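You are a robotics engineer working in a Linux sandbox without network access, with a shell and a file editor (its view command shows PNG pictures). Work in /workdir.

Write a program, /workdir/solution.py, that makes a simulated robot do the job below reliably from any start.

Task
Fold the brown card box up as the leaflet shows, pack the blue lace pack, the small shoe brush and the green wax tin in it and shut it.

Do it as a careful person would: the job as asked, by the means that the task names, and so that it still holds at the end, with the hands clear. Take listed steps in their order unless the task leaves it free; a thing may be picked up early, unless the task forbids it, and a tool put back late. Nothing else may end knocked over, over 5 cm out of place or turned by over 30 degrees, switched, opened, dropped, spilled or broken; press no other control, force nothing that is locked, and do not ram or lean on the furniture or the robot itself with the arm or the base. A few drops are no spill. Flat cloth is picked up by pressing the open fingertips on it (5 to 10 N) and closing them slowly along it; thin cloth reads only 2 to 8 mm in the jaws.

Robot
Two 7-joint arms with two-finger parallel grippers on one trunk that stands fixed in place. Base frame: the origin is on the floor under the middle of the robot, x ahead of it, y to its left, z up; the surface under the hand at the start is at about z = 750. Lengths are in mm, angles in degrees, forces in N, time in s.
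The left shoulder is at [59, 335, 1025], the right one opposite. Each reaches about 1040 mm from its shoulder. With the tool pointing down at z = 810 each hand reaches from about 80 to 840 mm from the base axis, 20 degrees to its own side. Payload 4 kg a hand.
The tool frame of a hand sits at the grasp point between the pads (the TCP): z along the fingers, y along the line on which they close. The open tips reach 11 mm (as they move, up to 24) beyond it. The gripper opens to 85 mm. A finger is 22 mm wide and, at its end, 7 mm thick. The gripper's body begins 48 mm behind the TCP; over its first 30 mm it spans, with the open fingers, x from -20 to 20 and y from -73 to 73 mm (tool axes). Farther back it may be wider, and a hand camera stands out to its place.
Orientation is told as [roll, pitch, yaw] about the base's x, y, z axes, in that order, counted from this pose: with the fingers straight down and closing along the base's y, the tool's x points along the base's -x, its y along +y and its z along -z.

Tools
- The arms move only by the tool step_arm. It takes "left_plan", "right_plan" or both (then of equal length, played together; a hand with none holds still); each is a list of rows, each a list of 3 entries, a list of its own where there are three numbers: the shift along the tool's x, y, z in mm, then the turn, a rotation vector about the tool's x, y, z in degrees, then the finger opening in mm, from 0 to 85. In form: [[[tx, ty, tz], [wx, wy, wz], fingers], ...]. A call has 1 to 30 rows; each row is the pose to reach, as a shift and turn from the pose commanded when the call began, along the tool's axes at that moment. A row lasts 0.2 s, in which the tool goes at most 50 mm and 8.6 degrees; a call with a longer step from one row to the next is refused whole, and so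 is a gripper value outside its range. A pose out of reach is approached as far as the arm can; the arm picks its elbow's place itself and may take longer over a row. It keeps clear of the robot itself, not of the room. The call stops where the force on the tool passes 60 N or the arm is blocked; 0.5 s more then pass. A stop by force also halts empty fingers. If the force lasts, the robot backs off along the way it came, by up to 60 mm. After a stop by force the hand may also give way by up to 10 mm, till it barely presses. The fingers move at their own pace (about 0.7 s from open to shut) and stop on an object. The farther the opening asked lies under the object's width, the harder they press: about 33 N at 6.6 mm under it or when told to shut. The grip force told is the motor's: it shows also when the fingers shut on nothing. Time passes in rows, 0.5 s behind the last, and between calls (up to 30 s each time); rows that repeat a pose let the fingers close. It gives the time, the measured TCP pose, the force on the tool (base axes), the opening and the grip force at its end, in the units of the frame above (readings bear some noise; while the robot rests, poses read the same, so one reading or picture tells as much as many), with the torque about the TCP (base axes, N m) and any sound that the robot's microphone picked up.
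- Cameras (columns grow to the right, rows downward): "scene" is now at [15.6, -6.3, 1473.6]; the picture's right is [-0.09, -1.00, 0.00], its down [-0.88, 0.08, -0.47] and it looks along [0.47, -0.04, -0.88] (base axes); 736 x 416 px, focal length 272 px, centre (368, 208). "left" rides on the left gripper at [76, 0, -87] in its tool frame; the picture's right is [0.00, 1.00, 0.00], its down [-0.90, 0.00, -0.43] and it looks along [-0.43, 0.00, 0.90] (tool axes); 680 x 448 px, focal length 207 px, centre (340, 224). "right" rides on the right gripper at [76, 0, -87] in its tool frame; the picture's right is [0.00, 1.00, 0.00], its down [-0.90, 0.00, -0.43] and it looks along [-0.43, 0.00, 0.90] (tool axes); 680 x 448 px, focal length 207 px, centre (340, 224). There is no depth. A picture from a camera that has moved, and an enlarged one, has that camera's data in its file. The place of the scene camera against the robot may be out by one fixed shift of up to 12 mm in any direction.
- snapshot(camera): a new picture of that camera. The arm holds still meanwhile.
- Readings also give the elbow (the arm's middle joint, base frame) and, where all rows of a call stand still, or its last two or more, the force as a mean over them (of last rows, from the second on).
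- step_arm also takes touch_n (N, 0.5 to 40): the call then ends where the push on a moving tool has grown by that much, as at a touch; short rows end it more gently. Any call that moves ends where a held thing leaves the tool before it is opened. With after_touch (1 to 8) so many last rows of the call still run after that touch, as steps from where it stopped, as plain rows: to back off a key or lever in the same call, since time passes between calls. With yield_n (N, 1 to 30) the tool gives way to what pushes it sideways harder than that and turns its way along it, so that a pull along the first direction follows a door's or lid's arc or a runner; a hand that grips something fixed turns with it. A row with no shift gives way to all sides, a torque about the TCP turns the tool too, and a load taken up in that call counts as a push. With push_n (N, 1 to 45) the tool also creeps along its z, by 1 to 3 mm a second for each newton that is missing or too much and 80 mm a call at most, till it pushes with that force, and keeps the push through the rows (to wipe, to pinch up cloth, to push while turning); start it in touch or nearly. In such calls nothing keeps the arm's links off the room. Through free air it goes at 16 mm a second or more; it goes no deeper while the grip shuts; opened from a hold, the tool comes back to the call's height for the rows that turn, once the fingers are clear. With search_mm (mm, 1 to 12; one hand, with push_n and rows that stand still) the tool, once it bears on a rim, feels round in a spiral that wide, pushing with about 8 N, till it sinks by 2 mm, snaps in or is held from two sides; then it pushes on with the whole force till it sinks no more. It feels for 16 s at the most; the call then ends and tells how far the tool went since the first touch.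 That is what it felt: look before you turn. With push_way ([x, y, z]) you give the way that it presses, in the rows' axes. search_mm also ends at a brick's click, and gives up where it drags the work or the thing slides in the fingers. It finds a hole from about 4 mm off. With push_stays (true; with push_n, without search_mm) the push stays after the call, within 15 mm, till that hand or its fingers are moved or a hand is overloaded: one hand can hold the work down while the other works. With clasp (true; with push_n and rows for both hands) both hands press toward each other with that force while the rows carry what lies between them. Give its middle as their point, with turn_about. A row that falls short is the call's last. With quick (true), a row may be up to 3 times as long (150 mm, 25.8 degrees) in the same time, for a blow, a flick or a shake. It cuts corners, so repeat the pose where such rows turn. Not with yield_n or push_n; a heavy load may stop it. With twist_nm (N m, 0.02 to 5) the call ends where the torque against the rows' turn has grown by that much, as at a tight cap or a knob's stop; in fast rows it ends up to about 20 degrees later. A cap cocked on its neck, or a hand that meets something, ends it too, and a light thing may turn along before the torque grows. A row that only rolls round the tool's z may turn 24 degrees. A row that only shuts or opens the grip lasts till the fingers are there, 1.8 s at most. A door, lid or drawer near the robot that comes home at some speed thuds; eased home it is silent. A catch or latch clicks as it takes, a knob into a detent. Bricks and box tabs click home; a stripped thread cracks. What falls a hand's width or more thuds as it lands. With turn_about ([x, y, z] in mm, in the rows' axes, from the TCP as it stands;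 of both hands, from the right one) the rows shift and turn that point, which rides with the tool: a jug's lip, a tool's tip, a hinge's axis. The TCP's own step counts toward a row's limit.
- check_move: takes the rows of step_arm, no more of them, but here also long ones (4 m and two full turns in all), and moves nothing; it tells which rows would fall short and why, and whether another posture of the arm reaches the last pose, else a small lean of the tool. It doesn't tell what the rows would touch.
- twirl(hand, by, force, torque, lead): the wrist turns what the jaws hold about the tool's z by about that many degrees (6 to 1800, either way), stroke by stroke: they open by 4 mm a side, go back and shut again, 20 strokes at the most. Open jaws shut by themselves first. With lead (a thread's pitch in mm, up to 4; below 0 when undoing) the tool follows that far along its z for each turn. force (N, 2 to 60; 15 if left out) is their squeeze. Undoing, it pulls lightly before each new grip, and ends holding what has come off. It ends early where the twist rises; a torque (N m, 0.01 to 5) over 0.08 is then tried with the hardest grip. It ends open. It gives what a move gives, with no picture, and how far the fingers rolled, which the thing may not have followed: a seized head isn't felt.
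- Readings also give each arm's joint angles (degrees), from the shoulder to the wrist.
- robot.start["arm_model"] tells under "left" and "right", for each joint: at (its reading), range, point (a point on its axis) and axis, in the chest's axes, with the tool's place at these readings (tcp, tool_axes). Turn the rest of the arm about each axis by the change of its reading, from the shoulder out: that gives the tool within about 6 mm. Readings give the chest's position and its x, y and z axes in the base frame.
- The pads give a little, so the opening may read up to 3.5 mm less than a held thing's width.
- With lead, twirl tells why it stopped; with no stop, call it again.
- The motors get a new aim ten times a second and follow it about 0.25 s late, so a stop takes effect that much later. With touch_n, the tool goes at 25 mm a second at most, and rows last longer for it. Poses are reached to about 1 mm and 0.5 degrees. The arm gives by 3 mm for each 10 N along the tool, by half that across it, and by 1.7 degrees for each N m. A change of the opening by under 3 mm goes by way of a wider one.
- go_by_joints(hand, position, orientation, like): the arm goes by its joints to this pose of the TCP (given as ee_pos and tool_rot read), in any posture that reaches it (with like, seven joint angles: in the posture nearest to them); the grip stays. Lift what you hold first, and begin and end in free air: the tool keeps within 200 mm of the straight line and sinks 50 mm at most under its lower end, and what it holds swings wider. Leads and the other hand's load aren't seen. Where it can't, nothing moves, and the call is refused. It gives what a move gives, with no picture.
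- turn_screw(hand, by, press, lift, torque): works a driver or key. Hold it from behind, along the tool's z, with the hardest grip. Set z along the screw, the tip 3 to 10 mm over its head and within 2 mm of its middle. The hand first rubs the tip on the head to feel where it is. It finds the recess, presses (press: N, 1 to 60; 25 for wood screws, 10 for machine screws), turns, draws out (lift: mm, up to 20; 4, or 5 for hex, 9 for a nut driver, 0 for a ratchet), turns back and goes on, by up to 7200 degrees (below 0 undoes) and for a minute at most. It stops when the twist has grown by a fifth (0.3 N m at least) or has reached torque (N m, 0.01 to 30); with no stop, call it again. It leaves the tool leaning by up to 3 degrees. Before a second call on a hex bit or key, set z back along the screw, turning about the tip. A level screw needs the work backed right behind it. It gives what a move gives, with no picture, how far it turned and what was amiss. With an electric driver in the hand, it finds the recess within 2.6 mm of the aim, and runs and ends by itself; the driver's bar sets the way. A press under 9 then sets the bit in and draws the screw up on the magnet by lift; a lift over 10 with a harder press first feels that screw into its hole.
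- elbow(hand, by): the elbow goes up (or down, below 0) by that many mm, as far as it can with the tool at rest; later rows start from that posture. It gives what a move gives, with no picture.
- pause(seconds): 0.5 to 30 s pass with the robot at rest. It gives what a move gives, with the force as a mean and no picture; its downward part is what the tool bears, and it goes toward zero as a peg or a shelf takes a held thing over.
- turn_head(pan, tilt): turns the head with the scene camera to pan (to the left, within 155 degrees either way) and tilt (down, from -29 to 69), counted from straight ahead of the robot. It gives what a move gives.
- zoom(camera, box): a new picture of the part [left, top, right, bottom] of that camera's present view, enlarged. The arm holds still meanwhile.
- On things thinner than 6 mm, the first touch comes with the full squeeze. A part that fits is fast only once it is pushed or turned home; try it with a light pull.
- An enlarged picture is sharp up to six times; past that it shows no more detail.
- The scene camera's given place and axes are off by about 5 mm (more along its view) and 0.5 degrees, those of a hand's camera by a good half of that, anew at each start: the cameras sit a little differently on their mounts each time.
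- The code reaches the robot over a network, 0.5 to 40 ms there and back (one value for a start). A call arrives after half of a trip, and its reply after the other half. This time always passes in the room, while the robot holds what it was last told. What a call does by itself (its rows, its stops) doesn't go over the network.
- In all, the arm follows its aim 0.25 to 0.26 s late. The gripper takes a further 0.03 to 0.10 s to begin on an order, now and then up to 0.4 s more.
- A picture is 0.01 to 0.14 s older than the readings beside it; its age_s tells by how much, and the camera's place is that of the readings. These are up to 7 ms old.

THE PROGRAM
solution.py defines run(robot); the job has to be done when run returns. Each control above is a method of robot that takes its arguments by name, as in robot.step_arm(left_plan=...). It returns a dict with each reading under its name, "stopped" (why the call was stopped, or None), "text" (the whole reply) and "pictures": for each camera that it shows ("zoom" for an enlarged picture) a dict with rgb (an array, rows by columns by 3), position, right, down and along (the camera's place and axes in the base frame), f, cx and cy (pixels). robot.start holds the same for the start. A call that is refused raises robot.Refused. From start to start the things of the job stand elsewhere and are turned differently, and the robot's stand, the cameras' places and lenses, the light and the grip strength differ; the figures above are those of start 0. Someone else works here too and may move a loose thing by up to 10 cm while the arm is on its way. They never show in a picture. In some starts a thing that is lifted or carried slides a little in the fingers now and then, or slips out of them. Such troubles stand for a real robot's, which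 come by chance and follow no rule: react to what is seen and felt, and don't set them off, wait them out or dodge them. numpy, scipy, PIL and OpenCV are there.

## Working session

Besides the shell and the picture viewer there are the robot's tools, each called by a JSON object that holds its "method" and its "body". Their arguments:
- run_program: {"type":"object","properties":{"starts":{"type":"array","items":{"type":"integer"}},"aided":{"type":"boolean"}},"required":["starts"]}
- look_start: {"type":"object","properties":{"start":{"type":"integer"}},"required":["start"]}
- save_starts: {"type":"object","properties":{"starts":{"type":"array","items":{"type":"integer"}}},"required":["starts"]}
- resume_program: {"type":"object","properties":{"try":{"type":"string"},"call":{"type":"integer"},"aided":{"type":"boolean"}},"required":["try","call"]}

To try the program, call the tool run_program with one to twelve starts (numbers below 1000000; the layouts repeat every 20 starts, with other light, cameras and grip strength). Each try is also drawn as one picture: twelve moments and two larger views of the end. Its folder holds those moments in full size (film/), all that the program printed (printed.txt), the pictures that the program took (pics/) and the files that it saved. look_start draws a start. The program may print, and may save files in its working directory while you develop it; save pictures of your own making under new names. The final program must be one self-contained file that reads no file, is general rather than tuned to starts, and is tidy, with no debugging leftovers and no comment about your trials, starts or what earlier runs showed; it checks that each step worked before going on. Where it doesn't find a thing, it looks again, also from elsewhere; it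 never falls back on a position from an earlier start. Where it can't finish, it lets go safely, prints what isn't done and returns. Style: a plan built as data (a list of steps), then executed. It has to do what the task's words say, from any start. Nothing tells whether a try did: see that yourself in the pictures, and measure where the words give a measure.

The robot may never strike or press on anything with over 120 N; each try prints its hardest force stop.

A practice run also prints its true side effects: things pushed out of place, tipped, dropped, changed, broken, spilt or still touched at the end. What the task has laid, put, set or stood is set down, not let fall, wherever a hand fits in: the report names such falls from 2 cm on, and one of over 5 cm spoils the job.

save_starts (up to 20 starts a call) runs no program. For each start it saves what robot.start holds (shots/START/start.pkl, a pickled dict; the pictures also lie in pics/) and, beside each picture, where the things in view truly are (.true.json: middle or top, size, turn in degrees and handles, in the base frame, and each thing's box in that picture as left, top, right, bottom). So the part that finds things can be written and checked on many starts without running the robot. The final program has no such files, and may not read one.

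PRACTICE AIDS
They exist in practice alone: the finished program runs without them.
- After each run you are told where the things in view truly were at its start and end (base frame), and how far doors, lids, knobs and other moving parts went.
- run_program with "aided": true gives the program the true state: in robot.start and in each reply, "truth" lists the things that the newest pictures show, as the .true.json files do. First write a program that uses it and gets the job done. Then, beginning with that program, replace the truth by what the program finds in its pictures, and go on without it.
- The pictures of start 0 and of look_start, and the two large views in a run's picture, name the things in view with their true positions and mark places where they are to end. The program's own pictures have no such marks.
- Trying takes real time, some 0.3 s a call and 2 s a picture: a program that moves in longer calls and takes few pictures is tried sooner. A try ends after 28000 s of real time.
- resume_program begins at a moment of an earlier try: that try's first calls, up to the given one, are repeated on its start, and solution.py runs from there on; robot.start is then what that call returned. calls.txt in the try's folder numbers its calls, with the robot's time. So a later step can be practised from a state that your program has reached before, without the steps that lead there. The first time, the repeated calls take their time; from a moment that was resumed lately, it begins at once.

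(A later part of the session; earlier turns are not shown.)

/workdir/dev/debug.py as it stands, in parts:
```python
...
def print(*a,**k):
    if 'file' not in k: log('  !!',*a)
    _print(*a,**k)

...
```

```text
truly, parts that move: brown card box back wall turns from 90 (shut) to 0 (open) degrees: -0 at the start, -0.6 to 90.6 on the way, 87.3 at the end; brown card box lid turns from 90 (shut) to 0 (open) degrees: 0 at the start, -0.4 to 92.6 on the way, 92.6 at the end; brown card box left back ear turns from 90 (shut) to 0 (open) degrees: 0 at the start, -27.9 to 160.8 on the way, 89.4 at the end; brown card box left lid wing turns from 90 (shut) to 0 (open) degrees: 0 at the start, -0.1 to 166.4 on the way, 88.8 at the end; brown card box left side turns from 90 (shut) to 0 (open) degrees: 0 at the start, 0 to 146.6 on the way, 89.2 at the end; brown card box right back ear turns from 90 (shut) to 0 (open) degrees: 0 at the start, -59.7 to 160.8 on the way, 89.4 at the end; brown card box right lid wing turns from 90 (shut) to 0 (open) degrees: 0 at the start, 0 to 172 on the way, 93.7 at the end; brown card box lid flap turns from 90 (shut) to 0 (open) degrees: 0 at the start, 0 to 104.2 on the way, 87 at the end
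Trying to fold the near wing in: the near wing stands at only 80 degrees.
Trying to pack the blue lace pack: the fingers met something on the way down to the blue lace pack.
Trying to pack the blue lace pack: not in place in the box: blue lace pack.
The box is folded, packed and shut.

start 248: the program ran to its end; ended at 526 s after 285 calls; force stops 0; side effects: none; picture: runs/051_start248/film.png
truly, at the start (base frame, mm): brown card box middle [451.0, -60.0, 751.0], turned -179.0 degrees; blue lace pack middle [413.0, 253.0, 759.0], turned 87.0 degrees; brown card box inside top [451.0, -62.0, 753.0], turned -179.0 degrees; small shoe brush middle [543.0, 218.0, 760.0], turned -24.0 degrees; green wax tin middle [257.0, 79.0, 760.0], turned 103.0 degrees; brown card box back wall middle [452.0, -161.0, 751.0], turned to -0.0 degrees (shut 90.0, open 0.0); brown card box right side middle [340.0, -62.0, 751.0], turned to 0.0 degrees (shut 90.0, open 0.0); brown card box left side middle [561.0, -58.0, 751.0], turned to 0.0 degrees (shut 90.0, open 0.0); brown card box right back ear middle [342.0, -162.0, 751.0], turned to 0.0 degrees (shut 90.0, open 0.0); brown card box left back ear middle [563.0, -159.0, 751.0], turned to 0.0 degrees (shut 90.0, open 0.0); brown card box front wall middle [449.0, 41.0, 751.0], turned to -0.0 degrees (shut 90.0, open 0.0); brown card box lid middle [454.0, -256.0, 751.0], turned to 0.0 degrees (shut 90.0, open 0.0); brown card box wall top middle [449.0, 68.0, 751.0], turned to -0.0 degrees (shut 90.0, open 0.0); leaflet middle [721.0, -65.0, 883.0], turned -82.0 degrees; brown card box right front ear middle [339.0, 41.0, 751.0], turned to -0.0 degrees (shut 90.0, open 0.0); brown card box left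 front ear middle [560.0, 44.0, 751.0], turned to -0.0 degrees (shut 90.0, open 0.0)
truly, at the end (base frame, mm): brown card box middle [432.0, -84.0, 751.0], turned -179.0 degrees; blue lace pack middle [405.0, -63.0, 762.0], turned 1.0 degrees; small shoe brush middle [405.0, -117.0, 763.0], turned 1.0 degrees; green wax tin middle [479.0, -88.0, 763.0], turned 102.0 degrees; brown card box wall top middle [431.0, -10.0, 800.0], turned to 87.2 degrees (shut 90.0, open 0.0); brown card box front wall middle [431.0, -7.0, 776.0], turned to 89.4 degrees (shut 90.0, open 0.0); brown card box lid flap middle [431.0, -19.0, 781.0], turned to 87.2 degrees (shut 90.0, open 0.0); brown card box inner wall middle [431.0, -14.0, 776.0], turned to 92.0 degrees (shut 90.0, open 0.0); brown card box right front ear middle [374.0, -11.0, 776.0], turned to 89.6 degrees (shut 90.0, open 0.0); brown card box lid middle [432.0, -91.0, 800.0], turned to 92.3 degrees (shut 90.0, open 0.0); brown card box right lid wing middle [350.0, -89.0, 782.0], turned to 88.0 degrees (shut 90.0, open 0.0); brown card box right side middle [346.0, -85.0, 776.0], turned to 89.5 degrees (shut 90.0, open 0.0); brown card box left side middle [519.0, -83.0, 776.0], turned to 89.2 degrees (shut 90.0, open 0.0); brown card box back wall middle [433.0, -162.0, 776.0], turned to 87.3 degrees (shut 90.0, open 0.0); brown card box right back ear middle [373.0, -158.0, 776.0], turned to 89.4 degrees (shut 90.0, open 0.0); leaflet middle [721.0, -65.0, 883.0], turned -82.0 degrees
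truly, parts that move: brown card box back wall turns from 90 (shut) to 0 (open) degrees: -0 at the start, -0.6 to 90.7 on the way, 87.3 at the end; brown card box right side turns from 90 (shut) to 0 (open) degrees: 0 at the start, 0 to 151.9 on the way, 89.5 at the end; brown card box left side turns from 90 (shut) to 0 (open) degrees: 0 at the start, 0 to 149.9 on the way, 89.2 at the end; brown card box right back ear turns from 90 (shut) to 0 (open) degrees: 0 at the start, -48.8 to 164.1 on the way, 89.4 at the end; brown card box left back ear turns from 90 (shut) to 0 (open) degrees: 0 at the start, -40.6 to 161.6 on the way, 89.4 at the end; brown card box front wall turns from 90 (shut) to 0 (open) degrees: -0 at the start, -0 to 90.8 on the way, 89.4 at the end; brown card box lid turns from 90 (shut) to 0 (open) degrees: 0 at the start, -0.4 to 92.3 on the way, 92.3 at the end; brown card box wall top turns from 90 (shut) to 0 (open) degrees: -0 at the start, -0 to 96.4 on the way, 87.2 at the end
Trying to pack the small shoe brush: the small shoe brush is not between the fingers.
Trying to pack the small shoe brush: not in place in the box: small shoe brush.
The box is folded, packed and shut.
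```

```bash
cd /workdir/dev; cat > ends.py <<'EOF'
import sys, glob
from PIL import Image, ImageDraw
runs = sorted(glob.glob('../runs/%s_start*' % sys.argv[1]))
W, H = 245, 138
sheet = Image.new('RGB', (W * 6, H * ((len(runs) + 2) // 3)))
for k, d in enumerate(runs):
    z = sorted(glob.glob(d + '/pics/*_zoom.png'))
    for j, f in enumerate((z[int(sys.argv[2]) if len(sys.argv) > 2 else -2], z[-1])):
        im = Image.open(f).convert('RGB').resize((W, H)); ImageDraw.Draw(im).text((3, 3), d[-3:], fill='yellow')
        sheet.paste(im, ((k % 3 * 2 + j) * W, k // 3 * H))
sheet.save('/tmp/ends_%s.png' % sys.argv[1])
EOF
python3 ends.py 051 -3; ls ../runs/051_start232/pics | tail -30 | tr '\n' ' '; sed -n 205,232p ../runs/051_start232/calls.txt | tr '\n' ';'; ls ../runs/051_start232/film
```

```text
256_zoom.json 256_zoom.png 258_left.json 258_left.png 268_zoom.json 268_zoom.png 269_zoom.json 269_zoom.png 271_zoom.json 271_zoom.png 272_zoom.json 272_zoom.png 274_left.json 274_left.png 284_zoom.json 284_zoom.png 285_zoom.json 285_zoom.png 287_zoom.json 287_zoom.png 288_zoom.json 288_zoom.png 290_zoom.json 290_zoom.png 291_zoom.json 291_zoom.png 293_zoom.json 293_zoom.png 314_zoom.json 314_zoom.png 205 401.9 s zoom;206 404.7 s step_arm;207 404.7 s snapshot;208 406.7 s step_arm;209 408.4 s step_arm;210 410.1 s step_arm;211 413.7 s step_arm;212 415.9 s step_arm;213 417.4 s step_arm;214 418.7 s step_arm;215 420.6 s step_arm;216 422.9 s step_arm;217 422.9 s zoom;218 423.1 s zoom;219 424.6 s step_arm;220 424.7 s zoom;221 424.9 s zoom;222 427.3 s step_arm;223 427.4 s snapshot;224 428.3 s step_arm;225 430.1 s step_arm;226 431.8 s step_arm;227 434.7 s step_arm;228 438.1 s step_arm;229 439.4 s step_arm;230 440.9 s step_arm;231 444.4 s step_arm;232 444.4 s zoom;00_0s.png
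01_24s.png
02_50s.png
03_79s.png
04_107s.png
05_141s.png
06_167s.png
07_220s.png
08_275s.png
09_346s.png
10_428s.png
11_510s.png
```

View /tmp/ends_051.png

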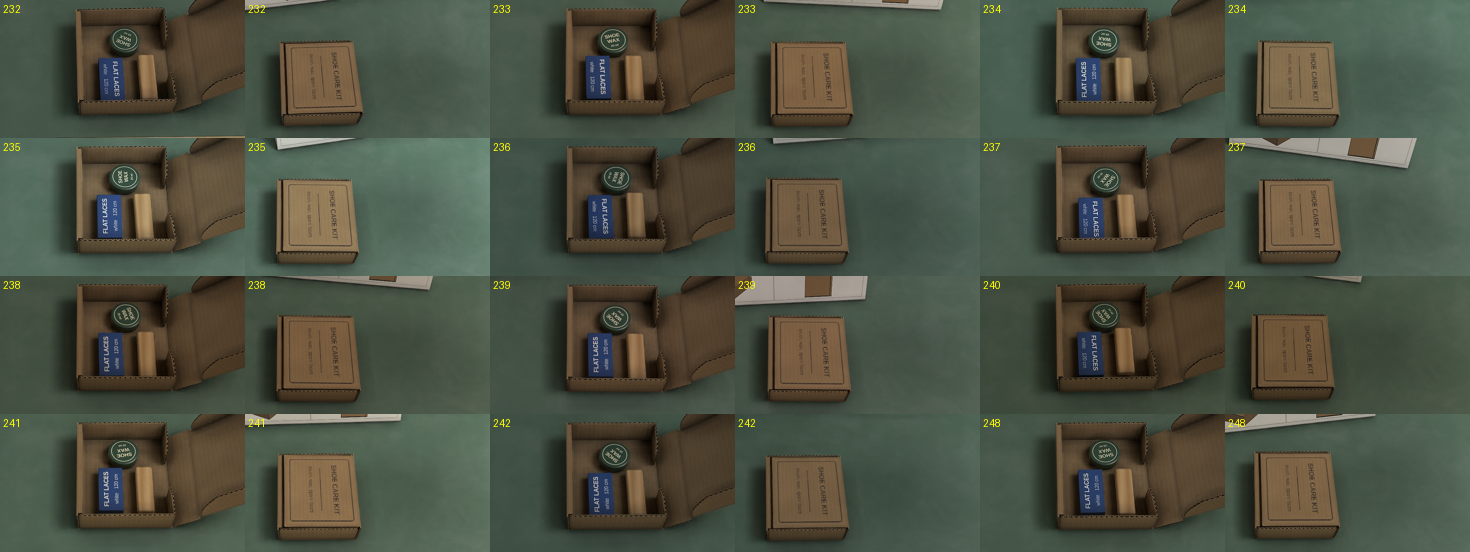

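```bash
cd /workdir/dev; cat > /tmp/p.py <<'EOF'
import glob
from PIL import Image, ImageDraw
W, H = 340, 192
sheet = Image.new('RGB', (W * 4, H * 3))
for r, (s, nth) in enumerate(((237, 0), (242, 0), (248, 1))):
    d = f'/workdir/runs/051_start{s}/pics/'
    files = sorted(glob.glob(d + '*.png'))
    lefts = [i for i, f in enumerate(files) if f.endswith('_left.png') and int(f.split('/')[-1][:3]) > 150]
    print(s, [files[i].split('/')[-1] for i in lefts])
    a, b = lefts[nth], lefts[nth + 1]
    for c, i in enumerate((a - 1, a, b - 1, b)):
        im = Image.open(files[i]).convert('RGB').resize((W, H)); ImageDraw.Draw(im).text((3, 3), f'{s} ' + files[i].split('/')[-1], fill='yellow')
        sheet.paste(im, (c * W, r * H))
sheet.save('/tmp/picks.png')
EOF
python3 /tmp/p.py
```

```text
237 ['245_left.png', '260_left.png', '276_left.png', '292_left.png']
242 ['261_left.png', '276_left.png', '291_left.png', '307_left.png']
248 ['237_left.png', '253_left.png', '269_left.png', '285_left.png']
```

View /tmp/picks.png

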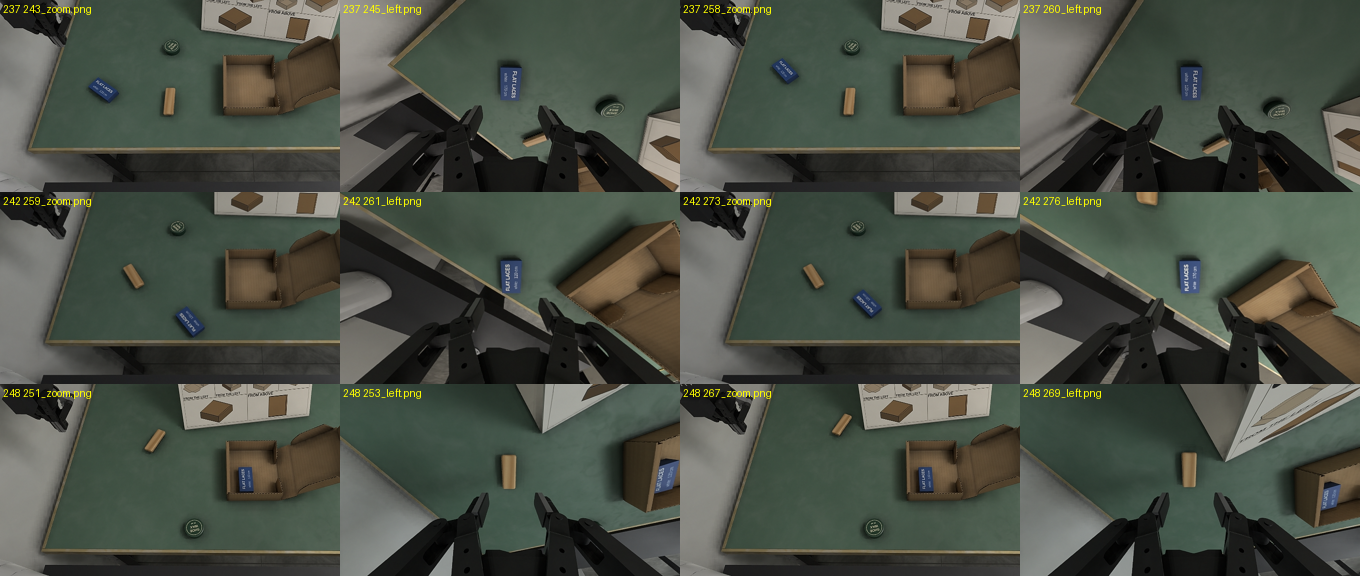

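```bash
cd /workdir/dev; md5sum ../solution.py final_051.py
```

```text
87d6a250fad967eeb23fa2e7d439c0f5  ../solution.py
87d6a250fad967eeb23fa2e7d439c0f5  final_051.py
```

{"method": "run_program", "body": {"starts": [243,244,245,246,247,249,250,251]}}

```text
start 243: the program ran to its end; ended at 510 s after 273 calls; force stops 0; side effects: none; picture: runs/052_start243/film.png
truly, at the start (base frame, mm): brown card box middle [473.0, -114.0, 751.0], turned -180.0 degrees; blue lace pack middle [308.0, 67.0, 759.0], turned -61.0 degrees; brown card box inside top [473.0, -116.0, 753.0], turned -180.0 degrees; small shoe brush middle [642.0, 154.0, 760.0], turned 157.0 degrees; green wax tin middle [464.0, 183.0, 760.0], turned -89.0 degrees; brown card box back wall middle [474.0, -215.0, 751.0], turned to -0.0 degrees (shut 90.0, open 0.0); brown card box left back ear middle [585.0, -214.0, 751.0], turned to 0.0 degrees (shut 90.0, open 0.0); brown card box lid middle [475.0, -311.0, 751.0], turned to 0.0 degrees (shut 90.0, open 0.0); brown card box left side middle [584.0, -114.0, 751.0], turned to 0.0 degrees (shut 90.0, open 0.0); brown card box left lid wing middle [575.0, -313.0, 751.0], turned to 0.0 degrees (shut 90.0, open 0.0); leaflet middle [750.0, -185.0, 883.0], turned -98.0 degrees; brown card box right back ear middle [364.0, -215.0, 751.0], turned to 0.0 degrees (shut 90.0, open 0.0); brown card box right side middle [363.0, -115.0, 751.0], turned to 0.0 degrees (shut 90.0, open 0.0); brown card box right lid wing middle [374.0, -314.0, 751.0], turned to 0.0 degrees (shut 90.0, open 0.0); brown card box front wall middle [473.0, -14.0, 751.0], turned to -0.0 degrees (shut 90.0, open 0.0); brown card box lid flap middle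 [475.0, -402.0, 751.0], turned to 0.0 degrees (shut 90.0, open 0.0)
truly, at the end (base frame, mm): brown card box middle [430.0, -66.0, 751.0], turned 180.0 degrees; blue lace pack middle [410.0, -41.0, 762.0], turned 0.0 degrees; brown card box inside top [430.0, -68.0, 753.0], turned 180.0 degrees; small shoe brush middle [409.0, -98.0, 763.0], turned 180.0 degrees; green wax tin middle [481.0, -69.0, 763.0], turned -89.0 degrees; brown card box wall top middle [431.0, 7.0, 800.0], turned to 86.1 degrees (shut 90.0, open 0.0); brown card box front wall middle [431.0, 10.0, 776.0], turned to 89.4 degrees (shut 90.0, open 0.0); brown card box lid flap middle [431.0, -1.0, 782.0], turned to 87.5 degrees (shut 90.0, open 0.0); brown card box inner wall middle [431.0, 3.0, 776.0], turned to 93.0 degrees (shut 90.0, open 0.0); brown card box lid middle [430.0, -74.0, 800.0], turned to 92.0 degrees (shut 90.0, open 0.0); brown card box left lid wing middle [511.0, -71.0, 782.0], turned to 94.1 degrees (shut 90.0, open 0.0); brown card box right lid wing middle [350.0, -70.0, 782.0], turned to 93.9 degrees (shut 90.0, open 0.0); brown card box left side middle [517.0, -67.0, 776.0], turned to 89.1 degrees (shut 90.0, open 0.0); brown card box right side middle [344.0, -66.0, 776.0], turned to 90.1 degrees (shut 90.0, open 0.0); brown card box back wall middle [430.0, -144.0, 776.0], turned to 87.3 degrees (shut 90.0, open 0.0); brown card box left back ear middle [490.0, -140.0, 776.0], turned to 89.4 degrees (shut 90.0, open 0.0)
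truly, parts that move: brown card box back wall turns from 90 (shut) to 0 (open) degrees: -0 at the start, -0.4 to 90.7 on the way, 87.3 at the end; brown card box left back ear turns from 90 (shut) to 0 (open) degrees: 0 at the start, -22.4 to 166.4 on the way, 89.4 at the end; brown card box lid turns from 90 (shut) to 0 (open) degrees: 0 at the start, -0.3 to 92 on the way, 92 at the end; brown card box left side turns from 90 (shut) to 0 (open) degrees: 0 at the start, 0 to 144.2 on the way, 89.1 at the end; brown card box left lid wing turns from 90 (shut) to 0 (open) degrees: 0 at the start, 0 to 172 on the way, 94.1 at the end; brown card box right back ear turns from 90 (shut) to 0 (open) degrees: 0 at the start, -63.5 to 163 on the way, 89.4 at the end; brown card box right side turns from 90 (shut) to 0 (open) degrees: 0 at the start, 0 to 156.2 on the way, 90.1 at the end; brown card box right lid wing turns from 90 (shut) to 0 (open) degrees: 0 at the start, -0.8 to 172 on the way, 93.9 at the end
The box is folded, packed and shut.

start 244: the program ran to its end; ended at 516 s after 288 calls; force stops 0; side effects: none; picture: runs/052_start244/film.png
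truly, at the start (base frame, mm): brown card box middle [326.0, -141.0, 751.0], turned 173.0 degrees; blue lace pack middle [246.0, 98.0, 759.0], turned 113.0 degrees; brown card box inside top [326.0, -142.0, 753.0], turned 173.0 degrees; small shoe brush middle [328.0, 203.0, 760.0], turned -164.0 degrees; green wax tin middle [476.0, 186.0, 760.0], turned -77.0 degrees; brown card box left side middle [436.0, -154.0, 751.0], turned to 0.0 degrees (shut 90.0, open 0.0); brown card box left front ear middle [448.0, -53.0, 751.0], turned to -0.0 degrees (shut 90.0, open 0.0); leaflet middle [685.0, -54.0, 883.0], turned -92.0 degrees; brown card box front wall middle [338.0, -41.0, 751.0], turned to -0.0 degrees (shut 90.0, open 0.0); brown card box wall top middle [342.0, -14.0, 751.0], turned to -0.0 degrees (shut 90.0, open 0.0); brown card box left back ear middle [423.0, -254.0, 751.0], turned to 0.0 degrees (shut 90.0, open 0.0); brown card box inner wall middle [345.0, 13.0, 751.0], turned to 0.0 degrees (shut 90.0, open 0.0); brown card box back wall middle [314.0, -241.0, 751.0], turned to -0.0 degrees (shut 90.0, open 0.0); brown card box right side middle [216.0, -127.0, 751.0], turned to 0.0 degrees (shut 90.0, open 0.0); brown card box right front ear middle [229.0, -25.0, 751.0], turned to -0.0 degrees (shut 90.0, open 0.0); brown card box left lid wing middle [401.0, -351.0, 751.0], turned to 0.0 degrees (shut 90.0, open 0.0)
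truly, at the end (base frame, mm): brown card box middle [434.0, -88.0, 751.0], turned -180.0 degrees; blue lace pack middle [408.0, -65.0, 762.0], turned 180.0 degrees; brown card box inside top [434.0, -90.0, 753.0], turned -180.0 degrees; small shoe brush middle [406.0, -122.0, 763.0], turned -180.0 degrees; green wax tin middle [481.0, -94.0, 763.0], turned -77.0 degrees; brown card box wall top middle [434.0, -14.0, 800.0], turned to 88.7 degrees (shut 90.0, open 0.0); brown card box front wall middle [434.0, -11.0, 776.0], turned to 89.4 degrees (shut 90.0, open 0.0); brown card box lid flap middle [434.0, -23.0, 780.0], turned to 87.2 degrees (shut 90.0, open 0.0); brown card box inner wall middle [434.0, -18.0, 776.0], turned to 90.4 degrees (shut 90.0, open 0.0); brown card box right front ear middle [376.0, -15.0, 776.0], turned to 89.6 degrees (shut 90.0, open 0.0); brown card box lid middle [434.0, -95.0, 800.0], turned to 92.4 degrees (shut 90.0, open 0.0); brown card box left lid wing middle [514.0, -92.0, 782.0], turned to 94.1 degrees (shut 90.0, open 0.0); brown card box right lid wing middle [353.0, -92.0, 782.0], turned to 93.9 degrees (shut 90.0, open 0.0); brown card box left side middle [521.0, -88.0, 776.0], turned to 89.2 degrees (shut 90.0, open 0.0); brown card box right side middle [347.0, -88.0, 776.0], turned to 89.9 degrees (shut 90.0, open 0.0); brown card box back wall middle [434.0, -166.0, 776.0], turned to 87.4 degrees (shut 90.0, open 0.0)
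truly, parts that move: brown card box left side turns from 90 (shut) to 0 (open) degrees: 0 at the start, 0 to 149.7 on the way, 89.2 at the end; brown card box left front ear turns from 90 (shut) to 0 (open) degrees: -0 at the start, -40.1 to 154 on the way, 89.6 at the end; brown card box front wall turns from 90 (shut) to 0 (open) degrees: -0 at the start, -0 to 90.7 on the way, 89.4 at the end; brown card box wall top turns from 90 (shut) to 0 (open) degrees: -0 at the start, -0 to 96.8 on the way, 88.7 at the end; brown card box left back ear turns from 90 (shut) to 0 (open) degrees: 0 at the start, -40.1 to 159.1 on the way, 89.4 at the end; brown card box inner wall turns from 90 (shut) to 0 (open) degrees: 0 at the start, 0 to 109.3 on the way, 90.4 at the end; brown card box back wall turns from 90 (shut) to 0 (open) degrees: -0 at the start, -0.7 to 90.6 on the way, 87.4 at the end; brown card box right side turns from 90 (shut) to 0 (open) degrees: 0 at the start, 0 to 153.7 on the way, 89.9 at the end
Trying to pack the blue lace pack: the fingers met something on the way down to the blue lace pack.
Trying to pack the blue lace pack: not in place in the box: blue lace pack.
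The box is folded, packed and shut.

start 245: the program ran to its end; ended at 494 s after 276 calls; force stops 0; side effects: none; picture: runs/052_start245/film.png
truly, at the start (base frame, mm): brown card box middle [462.0, -118.0, 751.0], turned -168.0 degrees; blue lace pack middle [364.0, 143.0, 759.0], turned 27.0 degrees; brown card box inside top [463.0, -120.0, 753.0], turned -168.0 degrees; small shoe brush middle [474.0, 212.0, 760.0], turned 108.0 degrees; green wax tin middle [684.0, 172.0, 760.0], turned 104.0 degrees; brown card box back wall middle [484.0, -216.0, 751.0], turned to -0.0 degrees (shut 90.0, open 0.0); brown card box left back ear middle [592.0, -192.0, 751.0], turned to 0.0 degrees (shut 90.0, open 0.0); brown card box lid middle [505.0, -310.0, 751.0], turned to 0.0 degrees (shut 90.0, open 0.0); brown card box left side middle [571.0, -94.0, 751.0], turned to 0.0 degrees (shut 90.0, open 0.0); brown card box left lid wing middle [603.0, -291.0, 751.0], turned to 0.0 degrees (shut 90.0, open 0.0); brown card box right back ear middle [376.0, -240.0, 751.0], turned to 0.0 degrees (shut 90.0, open 0.0); brown card box right side middle [354.0, -142.0, 751.0], turned to 0.0 degrees (shut 90.0, open 0.0); brown card box right lid wing middle [408.0, -334.0, 751.0], turned to 0.0 degrees (shut 90.0, open 0.0); brown card box front wall middle [441.0, -20.0, 751.0], turned to -0.0 degrees (shut 90.0, open 0.0); brown card box lid flap middle [524.0, -398.0, 751.0], turned to 0.0 degrees (shut 90.0, open 0.0); brown card box inner wall middle [429.0, 33.0, 751.0], turned to 0.0 degrees (shut 90.0, open 0.0)
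truly, at the end (base frame, mm): brown card box middle [431.0, -77.0, 751.0], turned 180.0 degrees; green wax tin middle [475.0, -79.0, 763.0], turned 104.0 degrees; brown card box wall top middle [431.0, -4.0, 800.0], turned to 83.5 degrees (shut 90.0, open 0.0); brown card box front wall middle [431.0, 0.0, 776.0], turned to 89.4 degrees (shut 90.0, open 0.0); brown card box lid flap middle [431.0, -12.0, 781.0], turned to 87.2 degrees (shut 90.0, open 0.0); brown card box inner wall middle [431.0, -7.0, 777.0], turned to 95.6 degrees (shut 90.0, open 0.0); brown card box right front ear middle [374.0, -3.0, 776.0], turned to 89.6 degrees (shut 90.0, open 0.0); brown card box lid middle [431.0, -84.0, 800.0], turned to 92.3 degrees (shut 90.0, open 0.0); brown card box left lid wing middle [511.0, -81.0, 782.0], turned to 94.3 degrees (shut 90.0, open 0.0); brown card box right lid wing middle [350.0, -81.0, 782.0], turned to 94.3 degrees (shut 90.0, open 0.0); brown card box left side middle [518.0, -77.0, 776.0], turned to 89.2 degrees (shut 90.0, open 0.0); brown card box right side middle [344.0, -77.0, 776.0], turned to 89.6 degrees (shut 90.0, open 0.0); brown card box back wall middle [430.0, -155.0, 776.0], turned to 87.3 degrees (shut 90.0, open 0.0); brown card box left back ear middle [490.0, -151.0, 776.0], turned to 89.4 degrees (shut 90.0, open 0.0); brown card box right back ear middle [371.0, -150.0, 776.0], turned to 89.4 degrees (shut 90.0, open 0.0); leaflet middle [818.0, -130.0, 883.0], turned -90.0 degrees
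truly, parts that move: brown card box back wall turns from 90 (shut) to 0 (open) degrees: -0 at the start, -0.7 to 90.6 on the way, 87.3 at the end; brown card box left back ear turns from 90 (shut) to 0 (open) degrees: 0 at the start, -36.4 to 158.6 on the way, 89.4 at the end; brown card box lid turns from 90 (shut) to 0 (open) degrees: 0 at the start, -1.6 to 92.3 on the way, 92.3 at the end; brown card box left side turns from 90 (shut) to 0 (open) degrees: 0 at the start, 0 to 148.8 on the way, 89.2 at the end; brown card box left lid wing turns from 90 (shut) to 0 (open) degrees: 0 at the start, 0 to 172 on the way, 94.3 at the end; brown card box right back ear turns from 90 (shut) to 0 (open) degrees: 0 at the start, -49.8 to 160 on the way, 89.4 at the end; brown card box right side turns from 90 (shut) to 0 (open) degrees: 0 at the start, 0 to 152.2 on the way, 89.6 at the end; brown card box right lid wing turns from 90 (shut) to 0 (open) degrees: 0 at the start, 0 to 172 on the way, 94.3 at the end
The box is folded, packed and shut.

start 246: the program ran to its end; ended at 502 s after 274 calls; force stops 0; side effects: none; picture: runs/052_start246/film.png
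truly, at the start (base frame, mm): brown card box middle [379.0, -95.0, 751.0], turned -148.0 degrees; blue lace pack middle [467.0, 269.0, 759.0], turned -88.0 degrees; brown card box inside top [380.0, -96.0, 753.0], turned -148.0 degrees; small shoe brush middle [576.0, 180.0, 760.0], turned 27.0 degrees; green wax tin middle [555.0, 285.0, 760.0], turned -43.0 degrees; brown card box back wall middle [432.0, -180.0, 751.0], turned to -0.0 degrees (shut 90.0, open 0.0); brown card box left back ear middle [525.0, -122.0, 751.0], turned to 0.0 degrees (shut 90.0, open 0.0); brown card box left side middle [473.0, -36.0, 751.0], turned to 0.0 degrees (shut 90.0, open 0.0); brown card box lid middle [482.0, -261.0, 751.0], turned to 0.0 degrees (shut 90.0, open 0.0); brown card box right back ear middle [338.0, -238.0, 751.0], turned to 0.0 degrees (shut 90.0, open 0.0); brown card box left lid wing middle [569.0, -211.0, 751.0], turned to 0.0 degrees (shut 90.0, open 0.0); brown card box right side middle [285.0, -153.0, 751.0], turned to 0.0 degrees (shut 90.0, open 0.0); brown card box front wall middle [326.0, -9.0, 751.0], turned to -0.0 degrees (shut 90.0, open 0.0); leaflet middle [714.0, -126.0, 883.0], turned -79.0 degrees; brown card box right lid wing middle [398.0, -317.0, 751.0], turned to 0.0 degrees (shut 90.0, open 0.0); brown card box left front ear middle [419.0, 51.0, 751.0], turned to -0.0 degrees (shut 90.0, open 0.0)
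truly, at the end (base frame, mm): brown card box middle [429.0, -75.0, 751.0], turned -179.0 degrees; blue lace pack middle [403.0, -51.0, 762.0], turned 0.0 degrees; small shoe brush middle [403.0, -111.0, 763.0], turned 1.0 degrees; green wax tin middle [474.0, -79.0, 763.0], turned -44.0 degrees; brown card box wall top middle [428.0, -2.0, 800.0], turned to 88.2 degrees (shut 90.0, open 0.0); brown card box front wall middle [428.0, 1.0, 776.0], turned to 89.4 degrees (shut 90.0, open 0.0); brown card box lid flap middle [428.0, -10.0, 779.0], turned to 86.7 degrees (shut 90.0, open 0.0); brown card box inner wall middle [428.0, -6.0, 776.0], turned to 90.9 degrees (shut 90.0, open 0.0); brown card box right front ear middle [371.0, -3.0, 775.0], turned to 89.6 degrees (shut 90.0, open 0.0); brown card box lid middle [429.0, -83.0, 799.0], turned to 92.9 degrees (shut 90.0, open 0.0); brown card box left lid wing middle [509.0, -79.0, 781.0], turned to 95.2 degrees (shut 90.0, open 0.0); brown card box right lid wing middle [348.0, -81.0, 781.0], turned to 93.6 degrees (shut 90.0, open 0.0); brown card box left side middle [516.0, -74.0, 776.0], turned to 89.5 degrees (shut 90.0, open 0.0); brown card box right side middle [343.0, -76.0, 776.0], turned to 90.3 degrees (shut 90.0, open 0.0); brown card box back wall middle [430.0, -153.0, 776.0], turned to 87.4 degrees (shut 90.0, open 0.0); brown card box right back ear middle [371.0, -150.0, 775.0], turned to 89.4 degrees (shut 90.0, open 0.0)
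truly, parts that move: brown card box back wall turns from 90 (shut) to 0 (open) degrees: -0 at the start, -0.5 to 90.6 on the way, 87.4 at the end; brown card box left back ear turns from 90 (shut) to 0 (open) degrees: 0 at the start, -32.4 to 161 on the way, 89.4 at the end; brown card box left side turns from 90 (shut) to 0 (open) degrees: 0 at the start, 0 to 147.9 on the way, 89.5 at the end; brown card box lid turns from 90 (shut) to 0 (open) degrees: 0 at the start, -0.4 to 92.9 on the way, 92.9 at the end; brown card box right back ear turns from 90 (shut) to 0 (open) degrees: 0 at the start, -68.3 to 166.9 on the way, 89.4 at the end; brown card box left lid wing turns from 90 (shut) to 0 (open) degrees: 0 at the start, 0 to 172 on the way, 95.2 at the end; brown card box right side turns from 90 (shut) to 0 (open) degrees: 0 at the start, 0 to 157.7 on the way, 90.3 at the end; brown card box front wall turns from 90 (shut) to 0 (open) degrees: -0 at the start, -0 to 90.6 on the way, 89.4 at the end
The box is folded, packed and shut.

start 247: the program ran to its end; ended at 544 s after 294 calls; force stops 0; side effects: none; picture: runs/052_start247/film.png
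truly, at the start (base frame, mm): brown card box middle [373.0, -41.0, 751.0], turned -172.0 degrees; blue lace pack middle [424.0, 238.0, 759.0], turned 87.0 degrees; brown card box inside top [374.0, -42.0, 753.0], turned -172.0 degrees; small shoe brush middle [587.0, 202.0, 760.0], turned 87.0 degrees; green wax tin middle [629.0, 86.0, 760.0], turned -162.0 degrees; leaflet middle [712.0, -223.0, 883.0], turned -103.0 degrees; brown card box left back ear middle [496.0, -125.0, 751.0], turned to 0.0 degrees (shut 90.0, open 0.0); brown card box left lid wing middle [499.0, -225.0, 751.0], turned to 0.0 degrees (shut 90.0, open 0.0); brown card box lid middle [399.0, -235.0, 751.0], turned to -0.0 degrees (shut 90.0, open 0.0); brown card box back wall middle [387.0, -141.0, 751.0], turned to -0.0 degrees (shut 90.0, open 0.0); brown card box left side middle [483.0, -26.0, 751.0], turned to 0.0 degrees (shut 90.0, open 0.0); brown card box lid flap middle [412.0, -325.0, 751.0], turned to 0.0 degrees (shut 90.0, open 0.0); brown card box right lid wing middle [300.0, -252.0, 751.0], turned to 0.0 degrees (shut 90.0, open 0.0); brown card box right back ear middle [277.0, -155.0, 751.0], turned to 0.0 degrees (shut 90.0, open 0.0); brown card box left front ear middle [469.0, 75.0, 751.0], turned to -0.0 degrees (shut 90.0, open 0.0); brown card box right side middle [264.0, -55.0, 751.0], turned to 0.0 degrees (shut 90.0, open 0.0)
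truly, at the end (base frame, mm): brown card box middle [433.0, -79.0, 751.0], turned 180.0 degrees; blue lace pack middle [400.0, -56.0, 762.0], turned 0.0 degrees; green wax tin middle [477.0, -83.0, 763.0], turned -162.0 degrees; brown card box wall top middle [433.0, -6.0, 800.0], turned to 88.4 degrees (shut 90.0, open 0.0); brown card box front wall middle [433.0, -2.0, 776.0], turned to 89.4 degrees (shut 90.0, open 0.0); brown card box lid flap middle [433.0, -14.0, 779.0], turned to 86.7 degrees (shut 90.0, open 0.0); brown card box inner wall middle [433.0, -9.0, 776.0], turned to 90.8 degrees (shut 90.0, open 0.0); brown card box right front ear middle [376.0, -6.0, 776.0], turned to 89.6 degrees (shut 90.0, open 0.0); brown card box lid middle [433.0, -86.0, 799.0], turned to 92.9 degrees (shut 90.0, open 0.0); brown card box right lid wing middle [352.0, -83.0, 781.0], turned to 93.9 degrees (shut 90.0, open 0.0); brown card box left lid wing middle [513.0, -83.0, 781.0], turned to 93.8 degrees (shut 90.0, open 0.0); brown card box right side middle [346.0, -79.0, 776.0], turned to 90.0 degrees (shut 90.0, open 0.0); brown card box left side middle [519.0, -79.0, 776.0], turned to 89.3 degrees (shut 90.0, open 0.0); brown card box back wall middle [432.0, -157.0, 776.0], turned to 87.4 degrees (shut 90.0, open 0.0); brown card box left back ear middle [492.0, -153.0, 776.0], turned to 89.4 degrees (shut 90.0, open 0.0); leaflet middle [712.0, -223.0, 883.0], turned -103.0 degrees
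truly, parts that move: brown card box left back ear turns from 90 (shut) to 0 (open) degrees: 0 at the start, -27.9 to 161.3 on the way, 89.4 at the end; brown card box left lid wing turns from 90 (shut) to 0 (open) degrees: 0 at the start, 0 to 172 on the way, 93.8 at the end; brown card box lid turns from 90 (shut) to 0 (open) degrees: -0 at the start, -0.3 to 92.9 on the way, 92.9 at the end; brown card box back wall turns from 90 (shut) to 0 (open) degrees: -0 at the start, -0.9 to 90.6 on the way, 87.4 at the end; brown card box left side turns from 90 (shut) to 0 (open) degrees: 0 at the start, 0 to 146.8 on the way, 89.3 at the end; brown card box lid flap turns from 90 (shut) to 0 (open) degrees: 0 at the start, -0.2 to 104.3 on the way, 86.7 at the end; brown card box right lid wing turns from 90 (shut) to 0 (open) degrees: 0 at the start, -0.1 to 172 on the way, 93.9 at the end; brown card box right back ear turns from 90 (shut) to 0 (open) degrees: 0 at the start, -58.8 to 162.2 on the way, 89.4 at the end
Trying to pack the blue lace pack: the left hand lost its hold.
Trying to pack the blue lace pack: not in place in the box: blue lace pack.
Trying to pack the small shoe brush: the left hand lost its hold.
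The box is folded, packed and shut.

start 249: the program ran to its end; ended at 491 s after 274 calls; force stops 0; side effects: none; picture: runs/052_start249/film.png
truly, at the start (base frame, mm): brown card box middle [470.0, -149.0, 751.0], turned 154.0 degrees; blue lace pack middle [423.0, 227.0, 759.0], turned 5.0 degrees; brown card box inside top [469.0, -151.0, 753.0], turned 154.0 degrees; small shoe brush middle [503.0, 166.0, 760.0], turned -179.0 degrees; green wax tin middle [631.0, 212.0, 760.0], turned 164.0 degrees; brown card box right side middle [370.0, -101.0, 751.0], turned to -0.0 degrees (shut 90.0, open 0.0); brown card box back wall middle [426.0, -240.0, 751.0], turned to 0.0 degrees (shut 90.0, open 0.0); brown card box right back ear middle [327.0, -191.0, 751.0], turned to 0.0 degrees (shut 90.0, open 0.0); brown card box front wall middle [514.0, -58.0, 751.0], turned to -0.0 degrees (shut 90.0, open 0.0); brown card box left side middle [569.0, -197.0, 751.0], turned to 0.0 degrees (shut 90.0, open 0.0); brown card box right front ear middle [415.0, -9.0, 751.0], turned to -0.0 degrees (shut 90.0, open 0.0); brown card box wall top middle [526.0, -34.0, 751.0], turned to 0.0 degrees (shut 90.0, open 0.0); brown card box left back ear middle [525.0, -287.0, 751.0], turned to 0.0 degrees (shut 90.0, open 0.0); brown card box inner wall middle [538.0, -10.0, 751.0], turned to 0.0 degrees (shut 90.0, open 0.0); brown card box lid middle [384.0, -326.0, 751.0], turned to 0.0 degrees (shut 90.0, open 0.0); brown card box left front ear middle [614.0, -105.0, 751.0], turned to -0.0 degrees (shut 90.0, open 0.0)
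truly, at the end (base frame, mm): brown card box middle [432.0, -74.0, 751.0], turned 180.0 degrees; blue lace pack middle [402.0, -53.0, 762.0], turned 1.0 degrees; brown card box inside top [432.0, -76.0, 753.0], turned 180.0 degrees; small shoe brush middle [405.0, -108.0, 763.0], turned -180.0 degrees; green wax tin middle [476.0, -80.0, 763.0], turned 164.0 degrees; brown card box wall top middle [432.0, 0.0, 800.0], turned to 84.8 degrees (shut 90.0, open 0.0); brown card box lid flap middle [432.0, -9.0, 782.0], turned to 87.7 degrees (shut 90.0, open 0.0); brown card box front wall middle [432.0, 3.0, 776.0], turned to 89.4 degrees (shut 90.0, open 0.0); brown card box inner wall middle [432.0, -4.0, 776.0], turned to 94.3 degrees (shut 90.0, open 0.0); brown card box lid middle [432.0, -81.0, 801.0], turned to 91.8 degrees (shut 90.0, open 0.0); brown card box left lid wing middle [512.0, -78.0, 782.0], turned to 94.0 degrees (shut 90.0, open 0.0); brown card box right lid wing middle [351.0, -78.0, 782.0], turned to 94.1 degrees (shut 90.0, open 0.0); brown card box left side middle [518.0, -74.0, 776.0], turned to 89.1 degrees (shut 90.0, open 0.0); brown card box right side middle [345.0, -74.0, 776.0], turned to 90.1 degrees (shut 90.0, open 0.0); brown card box back wall middle [432.0, -152.0, 776.0], turned to 87.3 degrees (shut 90.0, open 0.0); brown card box left back ear middle [491.0, -147.0, 776.0], turned to 89.4 degrees (shut 90.0, open 0.0)
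truly, parts that move: brown card box right side turns from 90 (shut) to 0 (open) degrees: -0 at the start, -0 to 154.7 on the way, 90.1 at the end; brown card box back wall turns from 90 (shut) to 0 (open) degrees: 0 at the start, -0.9 to 90.6 on the way, 87.3 at the end; brown card box right back ear turns from 90 (shut) to 0 (open) degrees: 0 at the start, -58.6 to 160.5 on the way, 89.4 at the end; brown card box front wall turns from 90 (shut) to 0 (open) degrees: -0 at the start, -0 to 90.6 on the way, 89.4 at the end; brown card box left side turns from 90 (shut) to 0 (open) degrees: 0 at the start, 0 to 149.1 on the way, 89.1 at the end; brown card box right front ear turns from 90 (shut) to 0 (open) degrees: -0 at the start, -58.6 to 155 on the way, 89.6 at the end; brown card box wall top turns from 90 (shut) to 0 (open) degrees: 0 at the start, 0 to 97 on the way, 84.8 at the end; brown card box left back ear turns from 90 (shut) to 0 (open) degrees: 0 at the start, -37.6 to 161.7 on the way, 89.4 at the end
The box is folded, packed and shut.

start 250: the program ran to its end; ended at 568 s after 312 calls; force stops 0; side effects: none; picture: runs/052_start250/film.png
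truly, at the start (base frame, mm): brown card box middle [396.0, -54.0, 751.0], turned -162.0 degrees; blue lace pack middle [295.0, 223.0, 759.0], turned -127.0 degrees; brown card box inside top [396.0, -55.0, 753.0], turned -162.0 degrees; small shoe brush middle [424.0, 278.0, 760.0], turned 52.0 degrees; green wax tin middle [581.0, 261.0, 760.0], turned -177.0 degrees; brown card box front wall middle [364.0, 42.0, 751.0], turned to -0.0 degrees (shut 90.0, open 0.0); brown card box right side middle [290.0, -88.0, 751.0], turned to 0.0 degrees (shut 90.0, open 0.0); brown card box back wall middle [427.0, -149.0, 751.0], turned to -0.0 degrees (shut 90.0, open 0.0); brown card box wall top middle [356.0, 68.0, 751.0], turned to -0.0 degrees (shut 90.0, open 0.0); brown card box right front ear middle [259.0, 9.0, 751.0], turned to -0.0 degrees (shut 90.0, open 0.0); brown card box left side middle [501.0, -19.0, 751.0], turned to 0.0 degrees (shut 90.0, open 0.0); brown card box inner wall middle [347.0, 94.0, 751.0], turned to -0.0 degrees (shut 90.0, open 0.0); brown card box right back ear middle [322.0, -183.0, 751.0], turned to 0.0 degrees (shut 90.0, open 0.0); brown card box left front ear middle [469.0, 78.0, 751.0], turned to -0.0 degrees (shut 90.0, open 0.0); brown card box left back ear middle [532.0, -115.0, 751.0], turned to 0.0 degrees (shut 90.0, open 0.0); brown card box lid middle [456.0, -240.0, 751.0], turned to 0.0 degrees (shut 90.0, open 0.0)
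truly, at the end (base frame, mm): brown card box middle [432.0, -66.0, 751.0], turned -180.0 degrees; blue lace pack middle [401.0, -43.0, 762.0], turned -180.0 degrees; small shoe brush middle [402.0, -100.0, 763.0], turned 0.0 degrees; green wax tin middle [474.0, -69.0, 763.0], turned -176.0 degrees; brown card box wall top middle [431.0, 7.0, 800.0], turned to 84.4 degrees (shut 90.0, open 0.0); brown card box front wall middle [431.0, 10.0, 776.0], turned to 89.4 degrees (shut 90.0, open 0.0); brown card box lid flap middle [431.0, -1.0, 779.0], turned to 86.8 degrees (shut 90.0, open 0.0); brown card box inner wall middle [431.0, 3.0, 777.0], turned to 94.7 degrees (shut 90.0, open 0.0); brown card box right front ear middle [374.0, 7.0, 776.0], turned to 89.6 degrees (shut 90.0, open 0.0); brown card box lid middle [432.0, -74.0, 799.0], turned to 92.8 degrees (shut 90.0, open 0.0); brown card box left lid wing middle [512.0, -70.0, 781.0], turned to 94.2 degrees (shut 90.0, open 0.0); brown card box right lid wing middle [351.0, -71.0, 781.0], turned to 94.7 degrees (shut 90.0, open 0.0); brown card box left side middle [518.0, -66.0, 776.0], turned to 89.2 degrees (shut 90.0, open 0.0); brown card box right side middle [345.0, -67.0, 776.0], turned to 89.7 degrees (shut 90.0, open 0.0); brown card box back wall middle [432.0, -144.0, 776.0], turned to 87.4 degrees (shut 90.0, open 0.0); brown card box left back ear middle [492.0, -139.0, 776.0], turned to 89.5 degrees (shut 90.0, open 0.0)
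truly, parts that move: brown card box front wall turns from 90 (shut) to 0 (open) degrees: -0 at the start, -0 to 90.6 on the way, 89.4 at the end; brown card box right side turns from 90 (shut) to 0 (open) degrees: 0 at the start, 0 to 157.9 on the way, 89.7 at the end; brown card box back wall turns from 90 (shut) to 0 (open) degrees: -0 at the start, -0.5 to 90.7 on the way, 87.4 at the end; brown card box wall top turns from 90 (shut) to 0 (open) degrees: -0 at the start, -0 to 96 on the way, 84.4 at the end; brown card box right front ear turns from 90 (shut) to 0 (open) degrees: -0 at the start, -69.1 to 158.2 on the way, 89.6 at the end; brown card box left side turns from 90 (shut) to 0 (open) degrees: 0 at the start, 0 to 145.5 on the way, 89.2 at the end; brown card box inner wall turns from 90 (shut) to 0 (open) degrees: -0 at the start, -0 to 111 on the way, 94.7 at the end; brown card box right back ear turns from 90 (shut) to 0 (open) degrees: 0 at the start, -69 to 164.5 on the way, 89.4 at the end
Trying to fold the near wing in: the near wing stands at only 86 degrees.
Trying to pack the small shoe brush: the left hand lost its hold.
Trying to pack the small shoe brush: not in place in the box: small shoe brush.
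The box is folded, packed and shut.

start 251: the program ran to its end; ended at 523 s after 283 calls; force stops 0; side effects: none; picture: runs/052_start251/film.png
truly, at the start (base frame, mm): brown card box middle [367.0, -48.0, 751.0], turned 170.0 degrees; blue lace pack middle [335.0, 278.0, 759.0], turned -133.0 degrees; brown card box inside top [367.0, -50.0, 753.0], turned 170.0 degrees; small shoe brush middle [441.0, 290.0, 760.0], turned 68.0 degrees; green wax tin middle [547.0, 185.0, 760.0], turned -114.0 degrees; brown card box front wall middle [385.0, 51.0, 751.0], turned to -0.0 degrees (shut 90.0, open 0.0); brown card box wall top middle [389.0, 78.0, 751.0], turned to -0.0 degrees (shut 90.0, open 0.0); brown card box left side middle [476.0, -67.0, 751.0], turned to 0.0 degrees (shut 90.0, open 0.0); brown card box right side middle [258.0, -29.0, 751.0], turned to 0.0 degrees (shut 90.0, open 0.0); brown card box back wall middle [350.0, -147.0, 751.0], turned to -0.0 degrees (shut 90.0, open 0.0); brown card box inner wall middle [394.0, 105.0, 751.0], turned to 0.0 degrees (shut 90.0, open 0.0); brown card box left front ear middle [494.0, 34.0, 751.0], turned to -0.0 degrees (shut 90.0, open 0.0); brown card box right front ear middle [276.0, 72.0, 751.0], turned to -0.0 degrees (shut 90.0, open 0.0); brown card box left back ear middle [459.0, -166.0, 751.0], turned to 0.0 degrees (shut 90.0, open 0.0); brown card box right back ear middle [241.0, -128.0, 751.0], turned to 0.0 degrees (shut 90.0, open 0.0); brown card box lid middle [334.0, -241.0, 751.0], turned to 0.0 degrees (shut 90.0, open 0.0)
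truly, at the end (base frame, mm): brown card box middle [423.0, -62.0, 751.0], turned 180.0 degrees; blue lace pack middle [393.0, -38.0, 762.0], turned -180.0 degrees; brown card box inside top [423.0, -63.0, 753.0], turned 180.0 degrees; small shoe brush middle [395.0, -95.0, 763.0], turned 0.0 degrees; green wax tin middle [466.0, -65.0, 763.0], turned -115.0 degrees; brown card box wall top middle [423.0, 12.0, 800.0], turned to 87.9 degrees (shut 90.0, open 0.0); brown card box front wall middle [423.0, 15.0, 776.0], turned to 89.4 degrees (shut 90.0, open 0.0); brown card box lid flap middle [423.0, 3.0, 780.0], turned to 87.0 degrees (shut 90.0, open 0.0); brown card box inner wall middle [423.0, 8.0, 776.0], turned to 91.2 degrees (shut 90.0, open 0.0); brown card box lid middle [423.0, -69.0, 800.0], turned to 92.6 degrees (shut 90.0, open 0.0); brown card box right lid wing middle [342.0, -66.0, 781.0], turned to 92.7 degrees (shut 90.0, open 0.0); brown card box left lid wing middle [503.0, -66.0, 781.0], turned to 94.3 degrees (shut 90.0, open 0.0); brown card box right side middle [336.0, -62.0, 776.0], turned to 90.0 degrees (shut 90.0, open 0.0); brown card box left side middle [510.0, -62.0, 776.0], turned to 89.2 degrees (shut 90.0, open 0.0); brown card box back wall middle [423.0, -139.0, 776.0], turned to 87.4 degrees (shut 90.0, open 0.0); brown card box right back ear middle [363.0, -135.0, 775.0], turned to 89.4 degrees (shut 90.0, open 0.0)
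truly, parts that move: brown card box front wall turns from 90 (shut) to 0 (open) degrees: -0 at the start, -0 to 90.7 on the way, 89.4 at the end; brown card box wall top turns from 90 (shut) to 0 (open) degrees: -0 at the start, -0 to 96.5 on the way, 87.9 at the end; brown card box left side turns from 90 (shut) to 0 (open) degrees: 0 at the start, 0 to 147.9 on the way, 89.2 at the end; brown card box right side turns from 90 (shut) to 0 (open) degrees: 0 at the start, 0 to 154.7 on the way, 90 at the end; brown card box back wall turns from 90 (shut) to 0 (open) degrees: -0 at the start, -0.4 to 90.6 on the way, 87.4 at the end; brown card box inner wall turns from 90 (shut) to 0 (open) degrees: 0 at the start, 0 to 109.9 on the way, 91.2 at the end; brown card box left front ear turns from 90 (shut) to 0 (open) degrees: -0 at the start, -32.7 to 153.5 on the way, 89.6 at the end; brown card box right front ear turns from 90 (shut) to 0 (open) degrees: -0 at the start, -58.6 to 157 on the way, 89.6 at the end
Trying to shut the lid: the flap stands at only 74 degrees.
The box is folded, packed and shut.
```

```bash
cd /workdir/dev; md5sum ../solution.py final_051.py; python3 ends.py 052 -3; cat ../runs/052_start251/printed.txt; tail -32 ../runs/052_start251/calls.txt | tr '\n' ';'
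```

```text
87d6a250fad967eeb23fa2e7d439c0f5  ../solution.py
87d6a250fad967eeb23fa2e7d439c0f5  final_051.py
Trying to shut the lid: the flap stands at only 74 degrees.
The box is folded, packed and shut.
252 460.6 s zoom;253 460.9 s zoom;254 462.7 s step_arm;255 462.7 s zoom;256 464.6 s go_by_joints;257 466.5 s step_arm;258 468.1 s step_arm;259 469.4 s step_arm;260 472.6 s step_arm;261 474.1 s step_arm;262 475.4 s step_arm;263 477.0 s step_arm;264 478.3 s step_arm;265 480.9 s step_arm;266 483.3 s step_arm;267 484.8 s step_arm;268 486.4 s step_arm;269 490.9 s pause;270 493.2 s step_arm;271 495.6 s step_arm;272 497.3 s step_arm;273 500.8 s pause;274 500.8 s zoom;275 503.8 s step_arm;276 505.5 s step_arm;277 508.3 s step_arm;278 512.8 s pause;279 515.2 s step_arm;280 517.5 s step_arm;281 519.4 s step_arm;282 522.9 s pause;283 522.9 s zoom;
```

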